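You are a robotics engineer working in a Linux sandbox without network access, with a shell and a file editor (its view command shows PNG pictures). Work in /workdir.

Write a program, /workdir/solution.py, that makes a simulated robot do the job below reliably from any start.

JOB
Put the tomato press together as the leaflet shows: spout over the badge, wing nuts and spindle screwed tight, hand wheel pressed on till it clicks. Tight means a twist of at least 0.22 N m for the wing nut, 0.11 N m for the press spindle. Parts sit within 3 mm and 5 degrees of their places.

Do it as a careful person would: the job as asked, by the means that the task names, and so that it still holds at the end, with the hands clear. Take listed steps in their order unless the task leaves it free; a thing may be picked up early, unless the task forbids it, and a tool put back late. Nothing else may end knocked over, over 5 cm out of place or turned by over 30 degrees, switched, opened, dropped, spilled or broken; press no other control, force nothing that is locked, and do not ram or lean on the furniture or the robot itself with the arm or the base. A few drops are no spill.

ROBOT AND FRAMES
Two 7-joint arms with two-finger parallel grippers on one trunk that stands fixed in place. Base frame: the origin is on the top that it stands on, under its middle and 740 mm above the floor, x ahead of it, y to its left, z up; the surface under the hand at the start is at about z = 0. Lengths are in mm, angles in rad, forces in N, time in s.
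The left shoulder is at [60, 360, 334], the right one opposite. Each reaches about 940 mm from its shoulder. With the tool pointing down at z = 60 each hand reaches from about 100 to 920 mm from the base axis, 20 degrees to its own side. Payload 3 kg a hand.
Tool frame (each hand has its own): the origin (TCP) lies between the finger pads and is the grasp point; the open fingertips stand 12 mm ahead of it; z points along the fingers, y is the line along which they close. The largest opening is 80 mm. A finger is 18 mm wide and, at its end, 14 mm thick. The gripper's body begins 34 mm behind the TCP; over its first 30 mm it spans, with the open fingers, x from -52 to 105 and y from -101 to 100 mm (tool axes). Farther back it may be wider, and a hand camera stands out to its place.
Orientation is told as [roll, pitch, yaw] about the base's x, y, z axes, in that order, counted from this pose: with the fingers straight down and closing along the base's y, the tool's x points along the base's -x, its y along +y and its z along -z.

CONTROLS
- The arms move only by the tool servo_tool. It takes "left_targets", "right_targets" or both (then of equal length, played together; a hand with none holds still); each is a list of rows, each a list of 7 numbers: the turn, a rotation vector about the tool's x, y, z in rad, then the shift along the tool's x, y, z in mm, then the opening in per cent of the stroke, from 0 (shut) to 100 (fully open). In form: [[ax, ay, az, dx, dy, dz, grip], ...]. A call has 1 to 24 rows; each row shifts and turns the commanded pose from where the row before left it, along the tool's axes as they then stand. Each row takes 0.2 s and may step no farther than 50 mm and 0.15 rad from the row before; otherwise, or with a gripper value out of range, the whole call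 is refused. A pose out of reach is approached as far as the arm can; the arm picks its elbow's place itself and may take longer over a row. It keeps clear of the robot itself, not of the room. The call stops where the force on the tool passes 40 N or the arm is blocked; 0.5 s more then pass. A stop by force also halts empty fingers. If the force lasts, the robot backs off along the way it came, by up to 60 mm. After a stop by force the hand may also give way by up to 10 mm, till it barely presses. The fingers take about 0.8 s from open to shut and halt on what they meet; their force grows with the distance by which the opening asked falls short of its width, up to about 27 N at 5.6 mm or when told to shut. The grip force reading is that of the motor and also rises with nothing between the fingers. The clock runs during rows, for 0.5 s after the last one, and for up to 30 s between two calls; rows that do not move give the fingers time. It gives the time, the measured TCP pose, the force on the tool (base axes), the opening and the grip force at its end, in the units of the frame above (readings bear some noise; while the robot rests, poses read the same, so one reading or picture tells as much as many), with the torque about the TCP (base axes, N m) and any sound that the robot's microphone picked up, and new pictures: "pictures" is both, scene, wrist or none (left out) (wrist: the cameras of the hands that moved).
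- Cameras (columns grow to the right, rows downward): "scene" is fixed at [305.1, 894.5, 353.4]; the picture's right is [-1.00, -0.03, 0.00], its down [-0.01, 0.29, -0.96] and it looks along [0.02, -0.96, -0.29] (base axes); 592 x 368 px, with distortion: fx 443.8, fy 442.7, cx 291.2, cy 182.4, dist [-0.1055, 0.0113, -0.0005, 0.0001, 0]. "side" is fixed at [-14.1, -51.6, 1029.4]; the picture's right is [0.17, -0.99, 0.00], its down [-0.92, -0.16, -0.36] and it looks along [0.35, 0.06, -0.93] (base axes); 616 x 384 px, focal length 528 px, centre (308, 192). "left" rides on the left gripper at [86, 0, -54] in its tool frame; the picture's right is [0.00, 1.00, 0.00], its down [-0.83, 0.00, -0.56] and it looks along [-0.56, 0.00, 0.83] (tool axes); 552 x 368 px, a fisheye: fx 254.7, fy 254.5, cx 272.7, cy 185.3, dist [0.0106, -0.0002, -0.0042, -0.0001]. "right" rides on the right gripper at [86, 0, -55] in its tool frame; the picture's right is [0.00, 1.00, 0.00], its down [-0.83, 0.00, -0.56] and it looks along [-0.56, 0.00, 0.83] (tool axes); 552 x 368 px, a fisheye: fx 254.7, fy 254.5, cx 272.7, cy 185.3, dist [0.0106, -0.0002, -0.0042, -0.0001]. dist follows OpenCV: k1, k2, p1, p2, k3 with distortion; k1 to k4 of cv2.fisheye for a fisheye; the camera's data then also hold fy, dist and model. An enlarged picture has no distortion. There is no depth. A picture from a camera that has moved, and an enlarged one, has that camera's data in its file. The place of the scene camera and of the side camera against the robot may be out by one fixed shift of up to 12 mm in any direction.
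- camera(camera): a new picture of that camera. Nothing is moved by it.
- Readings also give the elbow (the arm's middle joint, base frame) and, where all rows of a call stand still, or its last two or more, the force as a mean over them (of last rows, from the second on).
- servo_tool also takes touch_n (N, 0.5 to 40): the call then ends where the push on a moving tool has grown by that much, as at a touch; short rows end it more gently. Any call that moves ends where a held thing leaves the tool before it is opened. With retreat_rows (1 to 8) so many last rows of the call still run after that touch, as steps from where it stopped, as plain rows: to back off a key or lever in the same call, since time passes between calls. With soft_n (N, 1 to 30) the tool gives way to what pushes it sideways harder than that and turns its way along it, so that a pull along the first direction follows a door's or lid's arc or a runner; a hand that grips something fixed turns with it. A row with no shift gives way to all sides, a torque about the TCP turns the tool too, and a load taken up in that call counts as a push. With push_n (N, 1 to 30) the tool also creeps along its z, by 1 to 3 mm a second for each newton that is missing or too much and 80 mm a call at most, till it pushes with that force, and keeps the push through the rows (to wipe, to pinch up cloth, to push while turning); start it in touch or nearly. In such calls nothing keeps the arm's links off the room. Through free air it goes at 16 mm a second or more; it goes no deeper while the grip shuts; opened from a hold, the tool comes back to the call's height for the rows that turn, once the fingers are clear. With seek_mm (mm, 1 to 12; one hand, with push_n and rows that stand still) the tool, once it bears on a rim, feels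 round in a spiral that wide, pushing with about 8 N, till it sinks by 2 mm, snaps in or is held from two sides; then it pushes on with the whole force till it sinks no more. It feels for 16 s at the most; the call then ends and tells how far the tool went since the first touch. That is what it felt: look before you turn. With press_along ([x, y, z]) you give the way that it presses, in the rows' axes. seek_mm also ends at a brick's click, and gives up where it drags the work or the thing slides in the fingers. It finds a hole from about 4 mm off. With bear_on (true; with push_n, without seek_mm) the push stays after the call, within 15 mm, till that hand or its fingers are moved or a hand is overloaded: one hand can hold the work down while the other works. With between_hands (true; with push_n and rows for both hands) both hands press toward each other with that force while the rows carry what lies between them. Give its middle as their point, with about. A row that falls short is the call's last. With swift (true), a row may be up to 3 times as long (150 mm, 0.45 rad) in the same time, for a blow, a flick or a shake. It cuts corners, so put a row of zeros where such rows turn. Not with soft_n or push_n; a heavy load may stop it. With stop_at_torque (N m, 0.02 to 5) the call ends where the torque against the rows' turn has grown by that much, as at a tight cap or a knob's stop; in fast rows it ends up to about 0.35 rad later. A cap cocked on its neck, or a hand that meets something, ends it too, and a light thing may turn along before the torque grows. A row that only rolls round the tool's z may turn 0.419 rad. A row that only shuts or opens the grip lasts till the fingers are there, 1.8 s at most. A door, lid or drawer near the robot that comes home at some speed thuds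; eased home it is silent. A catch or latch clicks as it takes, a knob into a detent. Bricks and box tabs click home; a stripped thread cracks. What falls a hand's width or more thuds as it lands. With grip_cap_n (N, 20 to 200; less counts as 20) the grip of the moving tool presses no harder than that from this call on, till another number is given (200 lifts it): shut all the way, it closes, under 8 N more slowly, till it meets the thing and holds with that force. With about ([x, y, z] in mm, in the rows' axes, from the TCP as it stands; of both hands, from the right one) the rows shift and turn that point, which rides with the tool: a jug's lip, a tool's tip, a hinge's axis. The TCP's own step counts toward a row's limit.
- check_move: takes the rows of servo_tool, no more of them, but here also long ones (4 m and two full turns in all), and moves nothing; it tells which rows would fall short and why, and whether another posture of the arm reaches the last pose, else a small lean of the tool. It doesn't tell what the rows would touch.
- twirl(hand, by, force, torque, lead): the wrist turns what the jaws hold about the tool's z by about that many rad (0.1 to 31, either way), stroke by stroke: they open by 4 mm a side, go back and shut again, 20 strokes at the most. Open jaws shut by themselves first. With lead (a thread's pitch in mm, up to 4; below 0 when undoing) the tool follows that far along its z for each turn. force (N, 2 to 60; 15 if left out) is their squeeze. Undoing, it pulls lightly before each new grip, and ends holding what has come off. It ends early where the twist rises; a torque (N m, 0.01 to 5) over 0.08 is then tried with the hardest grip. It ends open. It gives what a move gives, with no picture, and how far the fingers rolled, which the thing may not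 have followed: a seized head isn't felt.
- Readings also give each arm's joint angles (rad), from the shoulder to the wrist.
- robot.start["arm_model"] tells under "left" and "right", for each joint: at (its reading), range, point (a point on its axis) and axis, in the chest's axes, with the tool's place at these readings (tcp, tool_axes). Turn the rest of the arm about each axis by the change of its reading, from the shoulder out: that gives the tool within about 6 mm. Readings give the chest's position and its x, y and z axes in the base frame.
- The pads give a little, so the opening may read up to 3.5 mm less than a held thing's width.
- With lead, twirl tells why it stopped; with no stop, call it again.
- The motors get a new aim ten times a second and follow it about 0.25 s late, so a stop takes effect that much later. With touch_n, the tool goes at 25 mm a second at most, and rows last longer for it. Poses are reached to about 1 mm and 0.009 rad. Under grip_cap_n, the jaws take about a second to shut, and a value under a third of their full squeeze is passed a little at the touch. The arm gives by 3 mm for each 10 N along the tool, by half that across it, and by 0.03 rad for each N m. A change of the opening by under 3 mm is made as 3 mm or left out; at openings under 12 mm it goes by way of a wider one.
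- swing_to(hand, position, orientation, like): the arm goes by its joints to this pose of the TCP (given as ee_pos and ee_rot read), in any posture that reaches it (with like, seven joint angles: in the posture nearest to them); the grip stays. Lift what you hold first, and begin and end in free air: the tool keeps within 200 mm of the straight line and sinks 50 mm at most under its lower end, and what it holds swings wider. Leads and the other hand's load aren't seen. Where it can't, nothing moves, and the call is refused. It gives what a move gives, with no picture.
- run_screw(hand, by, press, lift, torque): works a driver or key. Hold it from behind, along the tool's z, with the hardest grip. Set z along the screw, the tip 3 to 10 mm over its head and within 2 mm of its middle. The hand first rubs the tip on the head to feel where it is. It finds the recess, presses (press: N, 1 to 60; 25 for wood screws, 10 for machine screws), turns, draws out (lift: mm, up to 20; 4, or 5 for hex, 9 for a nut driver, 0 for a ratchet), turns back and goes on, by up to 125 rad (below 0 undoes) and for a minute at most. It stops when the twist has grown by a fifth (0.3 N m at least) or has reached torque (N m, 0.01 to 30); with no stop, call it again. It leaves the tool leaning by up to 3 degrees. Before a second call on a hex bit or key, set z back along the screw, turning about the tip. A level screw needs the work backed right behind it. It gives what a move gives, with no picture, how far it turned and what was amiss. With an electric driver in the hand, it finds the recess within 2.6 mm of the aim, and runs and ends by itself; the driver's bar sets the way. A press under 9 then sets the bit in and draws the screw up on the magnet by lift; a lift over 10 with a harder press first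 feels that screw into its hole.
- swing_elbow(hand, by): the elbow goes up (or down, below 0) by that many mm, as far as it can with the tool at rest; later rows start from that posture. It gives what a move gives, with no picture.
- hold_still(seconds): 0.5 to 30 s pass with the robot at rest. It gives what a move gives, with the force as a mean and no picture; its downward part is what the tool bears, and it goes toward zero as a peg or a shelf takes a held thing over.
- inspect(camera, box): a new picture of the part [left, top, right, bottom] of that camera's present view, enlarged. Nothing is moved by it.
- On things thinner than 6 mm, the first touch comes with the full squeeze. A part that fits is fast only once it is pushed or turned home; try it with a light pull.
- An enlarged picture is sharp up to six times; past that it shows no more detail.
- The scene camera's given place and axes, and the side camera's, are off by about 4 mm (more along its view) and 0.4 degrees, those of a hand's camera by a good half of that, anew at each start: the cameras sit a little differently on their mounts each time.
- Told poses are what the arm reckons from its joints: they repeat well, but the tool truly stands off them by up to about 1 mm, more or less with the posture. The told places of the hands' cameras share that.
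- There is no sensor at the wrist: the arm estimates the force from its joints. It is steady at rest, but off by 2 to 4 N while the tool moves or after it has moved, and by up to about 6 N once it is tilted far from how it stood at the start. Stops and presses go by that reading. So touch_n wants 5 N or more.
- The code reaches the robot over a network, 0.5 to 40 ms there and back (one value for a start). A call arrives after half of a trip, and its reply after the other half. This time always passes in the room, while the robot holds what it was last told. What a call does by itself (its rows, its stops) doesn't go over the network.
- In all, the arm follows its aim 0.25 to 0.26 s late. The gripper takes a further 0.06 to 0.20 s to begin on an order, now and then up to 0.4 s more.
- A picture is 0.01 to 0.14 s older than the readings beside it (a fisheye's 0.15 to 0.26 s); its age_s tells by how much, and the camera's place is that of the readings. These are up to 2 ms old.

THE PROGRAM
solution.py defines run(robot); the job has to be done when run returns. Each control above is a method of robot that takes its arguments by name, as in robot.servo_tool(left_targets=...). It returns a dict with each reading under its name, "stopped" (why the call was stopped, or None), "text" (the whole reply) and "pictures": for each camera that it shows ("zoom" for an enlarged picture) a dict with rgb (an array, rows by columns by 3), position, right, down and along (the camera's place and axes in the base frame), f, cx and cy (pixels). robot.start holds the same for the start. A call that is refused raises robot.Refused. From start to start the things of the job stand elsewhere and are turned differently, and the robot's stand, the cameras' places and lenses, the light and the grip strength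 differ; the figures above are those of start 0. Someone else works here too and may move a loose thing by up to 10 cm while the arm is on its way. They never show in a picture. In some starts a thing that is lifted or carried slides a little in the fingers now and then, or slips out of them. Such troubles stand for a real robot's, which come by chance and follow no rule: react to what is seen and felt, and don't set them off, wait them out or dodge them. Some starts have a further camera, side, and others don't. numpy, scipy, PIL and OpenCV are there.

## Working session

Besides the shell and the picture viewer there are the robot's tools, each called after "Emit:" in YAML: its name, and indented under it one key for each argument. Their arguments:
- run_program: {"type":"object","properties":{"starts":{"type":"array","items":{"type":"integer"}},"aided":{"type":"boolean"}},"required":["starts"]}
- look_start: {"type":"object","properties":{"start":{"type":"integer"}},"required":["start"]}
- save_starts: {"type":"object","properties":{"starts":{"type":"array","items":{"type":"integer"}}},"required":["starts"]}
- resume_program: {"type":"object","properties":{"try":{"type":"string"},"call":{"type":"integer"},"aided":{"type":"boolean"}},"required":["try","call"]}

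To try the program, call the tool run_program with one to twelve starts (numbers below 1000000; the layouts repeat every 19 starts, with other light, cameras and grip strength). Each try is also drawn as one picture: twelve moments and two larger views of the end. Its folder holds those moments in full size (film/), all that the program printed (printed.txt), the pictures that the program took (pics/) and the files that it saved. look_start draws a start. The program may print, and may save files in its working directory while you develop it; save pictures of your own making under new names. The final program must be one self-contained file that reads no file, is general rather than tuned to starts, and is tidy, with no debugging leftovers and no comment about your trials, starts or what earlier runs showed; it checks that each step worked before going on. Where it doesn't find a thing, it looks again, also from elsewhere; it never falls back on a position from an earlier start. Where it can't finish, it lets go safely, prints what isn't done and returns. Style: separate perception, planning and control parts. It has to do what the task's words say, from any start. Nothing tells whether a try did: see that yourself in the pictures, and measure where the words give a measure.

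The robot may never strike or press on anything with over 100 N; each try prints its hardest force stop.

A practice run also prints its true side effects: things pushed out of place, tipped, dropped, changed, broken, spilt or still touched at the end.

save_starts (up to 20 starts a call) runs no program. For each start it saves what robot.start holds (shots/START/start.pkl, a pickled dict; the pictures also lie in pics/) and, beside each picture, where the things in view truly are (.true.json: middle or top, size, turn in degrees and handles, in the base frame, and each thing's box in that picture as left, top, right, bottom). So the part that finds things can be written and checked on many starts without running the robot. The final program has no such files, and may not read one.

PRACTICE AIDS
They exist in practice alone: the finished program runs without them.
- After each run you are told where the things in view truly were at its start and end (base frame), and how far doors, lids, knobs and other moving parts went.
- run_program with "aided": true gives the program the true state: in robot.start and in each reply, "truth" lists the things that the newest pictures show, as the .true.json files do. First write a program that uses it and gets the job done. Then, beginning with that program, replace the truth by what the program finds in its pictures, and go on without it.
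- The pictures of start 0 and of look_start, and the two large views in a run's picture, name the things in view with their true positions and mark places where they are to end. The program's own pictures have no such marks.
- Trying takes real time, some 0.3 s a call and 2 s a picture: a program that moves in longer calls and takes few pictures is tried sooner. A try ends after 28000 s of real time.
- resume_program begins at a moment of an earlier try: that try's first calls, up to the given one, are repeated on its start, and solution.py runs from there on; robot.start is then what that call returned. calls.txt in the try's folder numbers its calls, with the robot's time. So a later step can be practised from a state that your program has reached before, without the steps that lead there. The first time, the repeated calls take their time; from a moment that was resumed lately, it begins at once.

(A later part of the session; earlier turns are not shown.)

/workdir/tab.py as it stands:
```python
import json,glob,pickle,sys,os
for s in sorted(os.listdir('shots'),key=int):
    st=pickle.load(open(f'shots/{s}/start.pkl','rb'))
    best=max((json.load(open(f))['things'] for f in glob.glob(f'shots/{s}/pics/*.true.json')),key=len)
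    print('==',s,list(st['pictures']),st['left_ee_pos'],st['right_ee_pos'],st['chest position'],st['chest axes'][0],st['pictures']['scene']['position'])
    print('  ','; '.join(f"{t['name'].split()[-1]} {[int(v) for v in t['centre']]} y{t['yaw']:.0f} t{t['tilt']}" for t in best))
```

View /workdir/start0/pics/000_side.png

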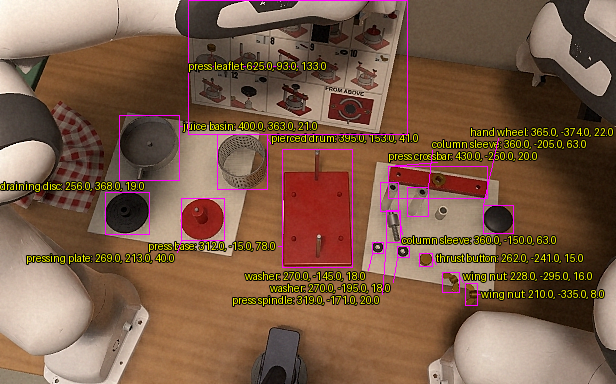

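View /workdir/start0/pics/000_scene.png

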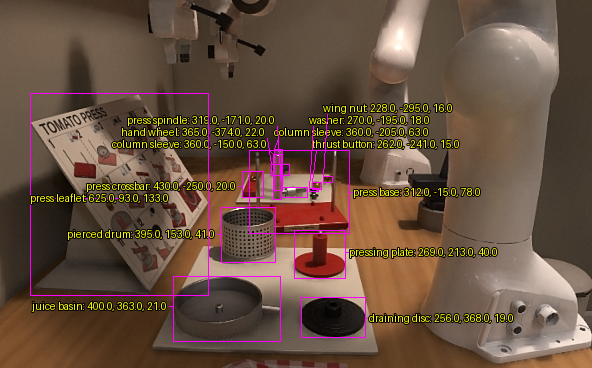

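```bash
cd /workdir && python3 tab.py | head -120; cat dev/m4.py dev/vis.py; ls runs
```

```text
== 0 ['scene', 'right', 'left', 'side'] [542.4, 7.6, 349.5] [513.7, -392.2, 296.8] [0.1, -0.0, 334.0] [1.0, 0.0004, 0.0] [305.1 894.5 353.4]
   base [312, -15, 78] y-170 t0; basin [400, 363, 21] y-90 t0; disc [256, 368, 19] y-90 t0; drum [395, 153, 41] y-177 t0; plate [269, 213, 40] y-90 t0; button [262, -241, 15] y-120 t0; crossbar [430, -250, 20] y-90 t0; sleeve [360, -150, 63] y-90 t0; washer [270, -145, 18] y-90 t0; sleeve [360, -205, 63] y-90 t0; washer [270, -195, 18] y-90 t0; nut [210, -335, 8] y-170 t90; nut [228, -295, 16] y-136 t90; spindle [319, -171, 20] y-158 t90; wheel [365, -374, 22] y76 t0; leaflet [625, 93, 133] y-91 t0
== 1 ['scene', 'right', 'left', 'side'] [611.7, 273.8, 322.5] [556.1, -272.2, 306.1] [-0.0, 0.1, 334.0] [1.0, 0.0004, 0.0] [302.  942.5 364.5]
   base [241, 51, 78] y161 t0; basin [399, 408, 21] y-87 t0; disc [259, 391, 19] y12 t0; drum [422, 254, 41] y-87 t0; plate [277, 251, 40] y-87 t0; button [221, -258, 15] y68 t0; crossbar [419, -248, 20] y92 t0; sleeve [360, -100, 63] y-90 t0; washer [270, -95, 18] y-90 t0; sleeve [360, -155, 63] y-90 t0; washer [270, -145, 18] y-90 t0; nut [232, -165, 16] y-88 t90; nut [311, -84, 16] y92 t90; spindle [330, -247, 20] y38 t90; wheel [341, -317, 22] y88 t0; leaflet [611, 72, 133] y-91 t0
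== 2 ['scene', 'right', 'left', 'side'] [624.1, 32.9, 309.8] [385.4, -380.7, 318.7] [0.0, -0.0, 334.0] [1.0, 0.0004, 0.0] [349.3 837.6 435.8]
   base [217, -16, 78] y-6 t0; basin [429, 303, 21] y-88 t0; disc [255, 338, 19] y-74 t0; drum [447, 152, 40] y-9 t9; plate [268, 216, 40] y-91 t0; button [271, -323, 15] y40 t0; crossbar [422, -227, 20] y83 t0; sleeve [360, -150, 63] y-90 t0; washer [270, -145, 18] y-90 t0; sleeve [360, -205, 63] y-90 t0; washer [270, -195, 18] y-90 t0; nut [346, -298, 16] y167 t90; nut [217, -311, 10] y79 t80; spindle [438, -383, 20] y-176 t88; wheel [368, -396, 18] y77 t42; leaflet [630, 26, 133] y-89 t0
== 3 ['scene', 'right', 'left', 'side'] [606.8, 263.8, 280.7] [599.8, -270.5, 343.7] [-0.1, -0.2, 334.0] [1.0, 0.0, 0.0] [ 16.2 940.5 330.1]
   base [245, 57, 78] y165 t0; basin [454, 403, 21] y-78 t0; disc [259, 405, 19] y-87 t0; drum [425, 254, 41] y-87 t0; plate [278, 239, 40] y89 t0; button [234, -288, 15] y-14 t0; crossbar [439, -100, 20] y77 t0; sleeve [360, -100, 63] y-90 t0; washer [270, -95, 18] y-90 t0; sleeve [360, -155, 63] y-90 t0; washer [270, -145, 18] y-90 t0; nut [318, -167, 16] y73 t90; nut [446, -300, 16] y46 t90; spindle [245, -205, 20] y-86 t90; wheel [352, -288, 22] y-90 t0; leaflet [625, 40, 133] y-91 t0
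== 4 ['scene', 'right', 'left', 'side'] [605.2, 198.3, 281.4] [523.6, -284.7, 274.3] [-0.1, -0.1, 334.1] [1.0, 0.0, 0.0] [ 345.  1254.   481.3]
   base [297, 57, 78] y-95 t0; basin [401, 410, 21] y-90 t0; disc [257, 415, 19] y-90 t0; drum [415, 255, 41] y-90 t0; plate [270, 260, 40] y-90 t0; button [205, -130, 12] y98 t90; crossbar [430, -200, 20] y-90 t0; sleeve [360, -100, 63] y-90 t0; washer [270, -95, 18] y-90 t0; sleeve [360, -155, 63] y-90 t0; washer [270, -145, 18] y-90 t0; nut [226, -172, 16] y0 t90; nut [310, -250, 16] y-136 t90; spindle [232, -210, 20] y-165 t90; wheel [337, -328, 22] y-112 t0; leaflet [614, 76, 133] y-95 t0
== 5 ['scene', 'right', 'left', 'side'] [552.6, 91.5, 273.8] [502.6, -276.8, 282.5] [-0.1, 0.0, 334.0] [1.0, 0.0, 0.0] [-90.7   7.3 881.8]
   base [278, 57, 78] y-18 t0; basin [472, 378, 21] y91 t0; disc [257, 415, 19] y-90 t0; drum [387, 235, 41] y-79 t0; plate [270, 260, 40] y-90 t0; button [290, -320, 15] y16 t0; crossbar [471, -257, 18] y-80 t11; sleeve [360, -100, 63] y-90 t0; washer [270, -95, 18] y-90 t0; sleeve [360, -155, 63] y-90 t0; washer [270, -145, 18] y-90 t0; nut [213, -117, 8] y57 t90; nut [252, -251, 16] y118 t90; spindle [310, -127, 20] y-148 t90; wheel [352, -288, 22] y-90 t0; leaflet [607, 78, 133] y-92 t0
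== 6 ['scene', 'right', 'left', 'side'] [596.6, 33.7, 287.7] [479.4, -470.5, 280.7] [-0.1, 0.2, 333.9] [1.0, 0.0004, 0.0] [380.2 819.8 367.6]
   base [281, -49, 78] y-88 t0; basin [401, 310, 21] y-90 t0; disc [257, 315, 19] y-90 t0; drum [442, 127, 41] y-164 t0; plate [281, 157, 40] y-123 t0; button [238, -399, 15] y-177 t0; crossbar [430, -300, 20] y-90 t0; sleeve [360, -200, 63] y-90 t0; washer [270, -195, 18] y-90 t0; sleeve [360, -255, 63] y-90 t0; washer [270, -245, 18] y-90 t0; nut [437, -434, 9] y164 t81; nut [231, -347, 16] y35 t90; spindle [232, -301, 20] y-18 t90; wheel [369, -445, 17] y86 t22; leaflet [629, -15, 133] y-89 t0
== 7 ['scene', 'right', 'left', 'side'] [545.8, 125.2, 339.3] [621.0, -307.9, 330.9] [0.2, 0.1, 334.0] [1.0, 0.0004, 0.0] [311.  964.8 342.9]
   base [283, 59, 78] y-88 t0; basin [484, 405, 21] y106 t0; disc [301, 434, 19] y-63 t0; drum [436, 207, 41] y59 t0; plate [282, 279, 40] y-72 t0; button [249, -325, 15] y-126 t0; crossbar [441, -321, 20] y-101 t0; sleeve [360, -100, 63] y-90 t0; washer [270, -95, 18] y-90 t0; sleeve [360, -155, 63] y-90 t0; washer [270, -145, 18] y-90 t0; nut [315, -149, 16] y-75 t90; nut [418, -138, 16] y116 t90; spindle [246, -246, 20] y-41 t90; wheel [332, -346, 14] y-73 t0; leaflet [623, 26, 133] y-91 t0
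== 8 ['scene', 'right', 'left', 'side'] [558.3, 208.9, 272.1] [510.6, -293.1, 327.1] [-0.0, -0.1, 333.9] [1.0, 0.0004, 0.0] [199.7 923.2 333.3]
   base [285, 65, 78] y-90 t0; basin [401, 410, 21] y-90 t0; disc [257, 415, 19] y-90 t0; drum [406, 245, 41] y-68 t0; plate [270, 260, 40] y-90 t0; button [336, -269, 15] y28 t0; crossbar [430, -200, 20] y-90 t0; sleeve [360, -100, 63] y-90 t0; washer [270, -95, 18] y-90 t0; sleeve [360, -155, 63] y-90 t0; washer [270, -145, 18] y-90 t0; nut [270, -200, 18] y0 t0; nut [208, -200, 8] y-8 t90; spindle [311, -114, 20] y152 t90; wheel [359, -345, 17] y-108 t21; leaflet [621, 104, 133] y-90 t0
== 9 ['scene', 'right', 'left', 'side'] [557.9, -47.5, 280.1] [468.6, -481.3, 306.7] [0.1, 0.1, 333.8] [1.0, 0.0004, 0.0] [-93.2 -10.8 880. ]
   base [326, -50, 78] y3 t0; basin [440, 295, 21] y-26 t0; disc [257, 315, 19] y-90 t0; drum [440, 112, 41] y-60 t0; plate [270, 160, 40] y-90 t0; button [243, -392, 15] y-4 t0; crossbar [430, -300, 20] y-90 t0; sleeve [360, -200, 63] y-90 t0; washer [270, -195, 18] y-90 t0; sleeve [360, -255, 63] y-90 t0; washer [270, -245, 18] y-90 t0; nut [244, -314, 16] y-79 t90; nut [288, -359, 16] y-87 t90; spindle [416, -429, 20] y-151 t90; wheel [339, -450, 18] y28 t42; leaflet [615, -35, 133] y-90 t0
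== 10 ['scene', 'right', 'left', 'side'] [513.5, 215.4, 289.6] [520.2, -207.2, 280.7] [-0.2, 0.0, 334.0] [1.0, 0.0, 0.0] [588.3 923.8 386.1]
   base [322, 112, 78] y-100 t0; basin [401, 460, 21] y-90 t0; disc [257, 465, 19] y-90 t0; drum [410, 332, 41] y84 t0; plate [259, 344, 40] y85 t0; button [207, -205, 12] y-114 t84; crossbar [430, -150, 20] y-90 t0; sleeve [360, -50, 63] y-90 t0; washer [270, -45, 18] y-90 t0; sleeve [360, -105, 63] y-90 t0; washer [270, -95, 18] y-90 t0; nut [295, -144, 16] y144 t90; nut [282, -270, 16] y-44 t90; spindle [233, -136, 20] y111 t90; wheel [360, -255, 22] y-33 t0; leaflet [628, 131, 133] y-89 t0
== 11 ['scene', 'right', 'left', 'side'] [512.7, 269.4, 291.1] [485.0, -208.1, 293.5] [-0.1, -0.1, 334.2] [1.0, 0.0004, 0.0] [375.4 963.5 334.1]
   base [199, 116, 78] y94 t0; basin [351, 450, 21] y85 t0; disc [207, 465, 19] y-90 t0; drum [374, 321, 41] y-93 t0; plate [209, 295, 40] y121 t0; button [176, -209, 15] y118 t0; crossbar [380, -150, 20] y-90 t0; sleeve [310, -50, 63] y-90 t0; washer [220, -45, 18] y-90 t0; sleeve [310, -105, 63] y-90 t0; washer [220, -95, 18] y-90 t0; nut [176, -133, 16] y101 t90; nut [221, -163, 16] y120 t90; spindle [277, -191, 20] y-129 t90; wheel [296, -300, 18] y-46 t42; leaflet [566, 152, 133] y-92 t0
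== 12 ['scene', 'right', 'left', 'side'] [560.2, 237.9, 352.2] [530.7, -252.1, 277.5] [-0.0, -0.1, 334.0] [1.0, 0.0004, 0.0] [351.6 904.1 421.3]
   base [231, 61, 78] y89 t0; basin [354, 390, 21] y-78 t0; disc [207, 415, 19] y-90 t0; drum [365, 255, 41] y-90 t0; plate [220, 260, 40] y-90 t0; button [189, -260, 15] y-6 t0; crossbar [393, -223, 20] y-78 t0; sleeve [310, -100, 63] y-90 t0; washer [220, -95, 18] y-90 t0; sleeve [310, -155, 63] y-90 t0; washer [220, -145, 18] y-90 t0; nut [279, -220, 16] y140 t90; nut [178, -130, 16] y-78 t90; spindle [391, -85, 20] y122 t90; wheel [295, -323, 22] y127 t0; leaflet [569, 137, 133] y-93 t0
== 13 ['scene', 'right', 'left', 'side'] [543.3, 97.3, 337.8] [487.5, -390.6, 263.9] [-0.2, 0.1, 333.9] [1.0, 0.0004, 0.0] [460.5 861.7 436.8]
   base [303, 21, 78] y161 t0; basin [409, 362, 21] y79 t0; disc [207, 365, 19] y-90 t0; drum [384, 222, 41] y8 t0; plate [220, 210, 40] y-90 t0; button [173, -188, 15] y25 t0; crossbar [418, -212, 18] y-90 t25; sleeve [310, -150, 63] y-90 t0; washer [220, -145, 18] y-90 t0; sleeve [310, -205, 63] y-90 t0; washer [220, -195, 18] y-90 t0; nut [185, -251, 16] y23 t90; nut [238, -236, 16] y54 t90; spindle [367, -432, 12] y82 t90; wheel [210, -341, 22] y103 t0; leaflet [556, -85, 133] y-91 t0
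== 14 ['scene', 'right', 'left', 'side'] [639.2, 189.7, 260.8] [548.8, -337.7, 317.8] [0.0, 0.0, 334.0] [1.0, 0.0, 0.0] [221.1 934.4 492.2]
   base [228, 75, 78] y-6 t0; basin [401, 410, 21] y-90 t0; disc [257, 415, 19] y-90 t0; drum [397, 254, 41] y-107 t0; plate [270, 260, 40] y-90 t0; button [262, -291, 15] y-47 t0; crossbar [430, -200, 20] y-90 t0; sleeve [360, -100, 63] y-90 t0; washer [270, -95, 18] y-90 t0; sleeve [360, -155, 63] y-90 t0; washer [270, -145, 18] y-90 t0; nut [455, -57, 7] y160 t121; nut [209, -248, 8] y-158 t90; spindle [223, -177, 20] y-172 t90; wheel [367, -290, 22] y-84 t0; leaflet [620, 135, 133] y-90 t0
== 15 ['scene', 'right', 'left', 'side'] [555.4, 96.7, 333.9] [581.6, -357.5, 295.4] [-0.0, -0.0, 334.2] [1.0, 0.0, 0.0] [121. 934. 534.]
   base [227, 58, 78] y24 t0; basin [398, 419, 21] y-90 t0; disc [263, 408, 19] y-3 t0; drum [385, 244, 41] y-93 t0; plate [267, 269, 40] y-90 t0; button [229, -344, 12] y-7 t90; crossbar [445, -272, 20] y-69 t0; sleeve [360, -100, 63] y-90 t0; washer [270, -95, 18] y-90 t0; sleeve [360, -155, 63] y-90 t0; washer [270, -145, 18] y-90 t0; nut [243, -205, 16] y-98 t90; nut [269, -271, 16] y45 t90; spindle [315, -210, 20] y81 t90; wheel [341, -327, 22] y-98 t0; leaflet [608, 126, 133] y-90 t0
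== 16 ['scene', 'right', 'left', 'side'] [523.5, 198.4, 273.6] [562.1, -304.6, 348.8] [0.1, 0.1, 334.3] [1.0, 0.0, 0.0] [ 16.7 948.6 393.6]
   base [218, 72, 78] y-17 t0; basin [475, 410, 21] y111 t0; disc [257, 415, 19] y-90 t0; drum [423, 199, 41] y-35 t0; plate [270, 260, 40] y-90 t0; button [211, -139, 11] y-69 t27; crossbar [469, -298, 18] y92 t19; sleeve [360, -100, 63] y-90 t0; washer [270, -95, 18] y-90 t0; sleeve [360, -155, 63] y-90 t0; washer [270, -145, 18] y-90 t0; nut [236, -215, 16] y110 t90; nut [223, -59, 8] y173 t132; spindle [293, -192, 20] y-64 t90; wheel [346, -313, 22] y-19 t0; leaflet [620, 40, 133] y-92 t0
== 17 ['scene', 'right', 'left', 'side'] [580.0, 339.5, 258.1] [488.5, -180.0, 257.7] [-0.1, 0.0, 334.0] [1.0, 0.0, 0.0] [126.9 951.5 379.6]
   base [327, 112, 78] y88 t0; basin [453, 459, 21] y81 t0; disc [257, 465, 19] y-90 t0; drum [415, 305, 41] y-90 t0; plate [270, 310, 40] y-90 t0; button [251, -245, 15] y-97 t0; crossbar [423, -160, 20] y-97 t0; sleeve [366, -53, 63] y-97 t0; washer [277, -37, 18] y-97 t0; sleeve [359, -107, 63] y-97 t0; washer [271, -86, 18] y-97 t0; nut [293, -163, 16] y172 t90; nut [352, -15, 9] y-3 t82; spindle [369, -147, 20] y136 t90; wheel [308, -246, 22] y168 t0; leaflet [607, 126, 133] y-88 t0
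== 18 ['scene', 'right', 'left', 'side'] [615.7, 246.8, 261.2] [582.7, -300.2, 283.2] [0.0, 0.1, 333.9] [1.0, 0.0, 0.0] [  5.6 898.6 387.2]
   base [295, 73, 78] y11 t0; basin [411, 415, 21] y-91 t0; disc [267, 423, 19] y-91 t0; drum [415, 245, 41] y-174 t0; plate [270, 247, 40] y-28 t0; button [324, -105, 15] y176 t0; crossbar [430, -200, 20] y-90 t0; sleeve [360, -100, 63] y-90 t0; washer [270, -95, 18] y-90 t0; sleeve [360, -155, 63] y-90 t0; washer [270, -145, 18] y-90 t0; nut [321, -154, 16] y-108 t90; nut [217, -248, 9] y72 t81; spindle [269, -264, 20] y8 t90; wheel [362, -289, 22] y0 t0; leaflet [621, 77, 133] y-90 t0
exec(open('/workdir/dev/vis.py').read())
D=pickle.load(open('runs/018_start8/views.pkl','rb'))
def views(V): return [View(v[0],v[1],v[2],v[3],[(FINGER,v[4]),(FINGER,v[5])]) for v in V]
def fits(kind,pose,V):
    sh=SHAPES['base' if kind in('column','stud') else kind];best=None
    t=tilt_of(pose);mid=apply(pose,sh.middle)
    for a in (circle_of(16) if t>.1 else [0]):
        p=pose if t<.1 else shift(*mid)@rot_z(a)@rot_x(t)@shift(*-sh.middle)
        p=fit_pose(sh,p,V,doubt=FREE if t>.1 else (1e-4,1e-4,.5,9,9,1.),spreads=(2,1,.5,.3));s=edge_support(sh,p,V)
        if best is None or s>best[0]: best=(s,p)
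    p=best[1]
    for v in V:
        q=fit_pose(sh,p,[v],(.7,.35,.2),doubt=(1e-4,1e-4,1e-4,.5,.5,.5));v.off=p[:3,3]-q[:3,3];v.pose=moved(v.pose,v.off)
    return sh,p
if __name__=='__main__':
  ims=[]
  for kind,pose,V in D:
    if kind not in sys.argv[1:]: continue
    V=views(V);sh,p=fits(kind,pose,V)
    print(kind,apply(p,sh.middle),round(edge_support(sh,p,V,tolerance=.2),2),[np.linalg.norm(v.off).round(1) for v in V])
    if kind=='column': im,pk=profile(p@shift(82),V,8,135,160,.07)
    elif kind=='stud': im,pk=profile(p@shift(46.7,46.7),V,10,12,30,.07)
    else:
        R=min(sh.high[0],60)+3 if kind not in('nut','crossbar') else 16;H=sh.high[2]+3
        im,pk=profile(p,V,R,-3,H,max(R,H)/330)
    print(pk);ims+=[im]+[draw(v,[(sh,p)],.6) for v in (V[1:]+V)[:4]]
  mont.mont(ims,5,'v/a.png')
import glob,sys,json,pickle,time
sys.path.insert(0,'/workdir/dev');sys.path.insert(0,'/workdir')
import util,mont
exec(''.join(open(f).read() for f in sorted(glob.glob('/workdir/src/*.py'))+['/workdir/dev/aid.py']))
np.set_printoptions(suppress=True,linewidth=200,precision=3)
def view_of(f,fix=np.eye(4)):
    c=util.load(f);return View(c['rgb'],camera_pose(c)@fix,c['f'],(c['cx']-.5,c['cy']-.5))
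def draw(v,items,scale=1.,gain=None,crop=None):
    im=v.rgb[:,:,::-1].astype(np.float32);g=gain or 200/np.percentile(im,97)
    im=cv2.resize(np.clip(255*(im*g/255)**0.75,0,255).astype(np.uint8),None,fx=scale,fy=scale,interpolation=cv2.INTER_CUBIC)
    allu=[]
    for sh,pose in items:
        p,t=visible_edges(sh,pose,v)
        U=(v.project(apply(pose,p))+.5)*scale-.5;allu.append(U)
        for u in U: cv2.circle(im,(int(round(u[0]*16)),int(round(u[1]*16))),14,(0,255,0),-1,cv2.LINE_AA,4)
    if crop and len(allu[0]):
        lo=np.maximum(allu[0].min(0)-crop,0).astype(int);hi=(allu[0].max(0)+crop).astype(int);im=im[lo[1]:hi[1],lo[0]:hi[0]]
    return im
def bundle(items,fix,spreads=(4,3,2,1.5,1,0.7,.5,.35,.35)):
    """items: [shape,pose,[views],doubt]; views carry .told"""
    for sp in spreads:
        for it in range(4):
            n=len(items);A=np.zeros((6*n+6,)*2);b=np.zeros(6*n+6)
            for k,(sh,pose,views,doubt) in enumerate(items):
                piv=apply(pose,sh.middle);s=slice(6*k,6*k+6);A[s,s]+=np.diag(1/np.square(doubt))
                for v in views:
                    v.pose=v.told@fix
                    a,c=edge_equations(v,pose,visible_edges(sh,pose,v),sp,piv)
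                    R=v.pose[:3,:3];d=piv-v.eye;D=np.array([[0,-d[2],d[1]],[d[2],0,-d[0]],[-d[1],d[0],0]])
                    M=np.zeros((6,6*n+6));M[:,s]=np.eye(6);M[:3,-6:-3]=-R;M[3:,-6:-3]=D@R;M[3:,-3:]=-R
                    A+=M.T@a@M;b+=M.T@c
            A[-6:,-6:]+=np.diag([1e4]*3+[.1]*3)
            x=np.linalg.solve(A,b)
            for k,i in enumerate(items): i[1]=nudged(i[1],x[6*k:6*k+6],apply(i[1],i[0].middle))
            fix=fix@shift(*x[-3:])@turn(x[-6:-3])
    for i in items:
        for v in i[2]: v.pose=v.told@fix
    return fix
def profile(pose,views,rmax,zmin,zmax,s):
    rs=np.arange(0,rmax,s);zs=np.arange(zmax,zmin,-s);a=circle_of(72);out=[]
    P=np.stack(np.broadcast_arrays(rs[None,:,None]*np.cos(a),rs[None,:,None]*np.sin(a),zs[:,None,None]),-1);T=np.c_[-np.sin(a),np.cos(a),0*a]
    W=apply(pose,P);acc=0
    for v in views:
        u=v.project(W);d=unit(v.project(W+.2*T@pose[:3,:3].T)-u);acc=acc+(v.edge_strength(u,d)**2).mean(-1)
    im=cv2.cvtColor((np.clip(acc/acc.max(),0,1)**1.5*255).astype(np.uint8),cv2.COLOR_GRAY2BGR)
    from scipy.ndimage import maximum_filter
    pk=np.argwhere((acc==maximum_filter(acc,int(1.2/s)*2+1))&(acc>.4*acc.max()))
    return im,[(round(float(rs[j]),1),round(float(zs[i]),1),round(float(acc[i,j]/len(views)),2)) for i,j in pk]
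def plane(v,frame,x0,x1,y0,y1,s,grid=5):
    xs=np.arange(x0,x1,s);ys=np.arange(y1,y0,-s);P=np.stack(np.broadcast_arrays(xs[None],ys[:,None],0.),-1)
    im=look_up(v.rgb,v.project(apply(frame,P)))[:,:,::-1].astype(np.float32);im=np.clip(255*(im/np.percentile(im,98))**.7,0,255).astype(np.uint8).copy()
    for x in np.arange(np.ceil(x0/grid)*grid,x1,grid):
        k=int(round((x-x0)/s));im[::4,k:k+1]=(255,255,0);cv2.putText(im,'%g'%x,(k+1,10),0,.33,(255,0,0))
    for y in np.arange(np.ceil(y0/grid)*grid,y1,grid):
        k=int(round((y1-y)/s));im[k:k+1,::4]=(255,255,0);cv2.putText(im,'%g'%y,(0,k-1),0,.33,(255,0,0))
    return im
002_start0
003_start0
004_start0
005_start0
006_start0
007_start0
008_start0
009_start0
010_start4
010_start7
011_start4
011_start7
012_start15
012_start9
013_start0
014_start0
015_start0
016_start0
017_start0
017_start8
018_start8
```

```bash
cd /workdir && python3 dev/m4.py button sleeve crossbar nut && cp v/a.png v/b.png && python3 dev/m4.py spindle wheel column stud
```

```text
button [ 335.523 -268.5     13.207] 0.84 [np.float64(2.7), np.float64(0.1), np.float64(0.3), np.float64(2.4), np.float64(1.1)]
[(11.0, 14.3, 0.75), (12.3, 9.4, 0.35), (12.0, 0.7, 0.33)]
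crossbar [ 429.775 -200.132   21.439] 0.83 [np.float64(1.6), np.float64(0.9), np.float64(0.8), np.float64(0.8), np.float64(2.0)]
[(13.7, 23.7, 0.71), (6.8, 23.1, 0.74), (5.8, 17.9, 0.4), (14.1, 16.7, 0.45), (6.0, 10.8, 0.31)]
sleeve [ 359.533 -100.022   62.472] 0.72 [np.float64(0.8), np.float64(0.5), np.float64(0.4), np.float64(2.3), np.float64(0.6)]
[(9.9, 110.3, 0.65), (4.5, 109.6, 0.69)]
nut [ 268.697 -201.496   15.643] 0.73 [np.float64(0.6), np.float64(2.0), np.float64(0.4)]
[(7.5, 16.2, 0.29), (8.0, 11.0, 0.6), (4.3, 11.0, 0.66), (8.1, 6.8, 0.32), (4.2, 4.1, 0.32), (8.3, 1.5, 0.32), (4.2, 1.4, 0.45), (4.4, -2.4, 0.27)]
nut [ 207.175 -200.416    6.05 ] 0.7 [np.float64(0.5), np.float64(0.6), np.float64(2.0)]
[(5.4, 13.8, 0.17), (0.0, 12.4, 0.34), (7.6, 11.1, 0.41), (5.3, 10.1, 0.32), (0.4, 7.8, 0.28), (7.5, -0.1, 0.38), (2.6, -2.2, 0.17), (0.1, -3.0, 0.2)]
spindle [ 309.563 -115.543   19.486] 0.41 [np.float64(0.8), np.float64(0.4), np.float64(0.4)]
[(0.0, 66.8, 0.33), (4.7, 63.7, 0.15), (6.0, 56.7, 0.22), (0.6, 56.3, 0.27), (12.0, 56.0, 0.18), (11.7, 53.0, 0.16), (0.0, 37.9, 0.21), (3.9, 36.1, 0.2), (12.0, 35.4, 0.18), (3.5, 34.0, 0.24), (7.8, 34.0, 0.24), (11.5, 34.0, 0.22), (0.0, 33.4, 0.35), (11.7, 32.1, 0.19), (2.5, 31.5, 0.28), (5.2, 31.5, 0.21), (1.0, 29.9, 0.16), (6.2, 29.9, 0.16), (4.3, 28.6, 0.19), (0.2, 28.4, 0.16), (2.5, 28.4, 0.18), (6.2, 26.8, 0.16), (6.2, 20.8, 0.15), (6.2, 17.9, 0.15), (6.0, 12.4, 0.16), (6.0, 9.3, 0.15), (6.2, 6.2, 0.23), (4.1, 3.5, 0.21), (0.0, 1.4, 0.36), (3.9, 0.4, 0.2), (0.0, -0.6, 0.24), (4.1, -1.6, 0.2), (0.4, -2.5, 0.2)]
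wheel [ 359.05  -344.449   15.236] 0.76 [np.float64(1.3), np.float64(0.3), np.float64(0.8), np.float64(1.7), np.float64(1.9)]
[(28.0, 25.1, 0.6), (28.0, 15.7, 0.26)]
column [284.223  64.834  78.753] 0.71 [np.float64(0.6), np.float64(0.5), np.float64(0.2), np.float64(0.4), np.float64(0.2)]
[(2.9, 155.8, 0.45), (4.0, 150.3, 0.22), (4.0, 149.1, 0.23), (3.8, 143.6, 0.33), (4.0, 138.7, 0.21)]
stud [283.616  64.567  77.177] 0.59 [np.float64(2.0), np.float64(0.5), np.float64(1.7), np.float64(0.4)]
[(2.0, 28.5, 0.2), (2.0, 27.1, 0.22), (5.4, 22.4, 0.23), (5.3, 20.0, 0.21), (4.8, 17.7, 0.17), (0.0, 16.8, 0.12), (0.0, 13.3, 0.09)]
```

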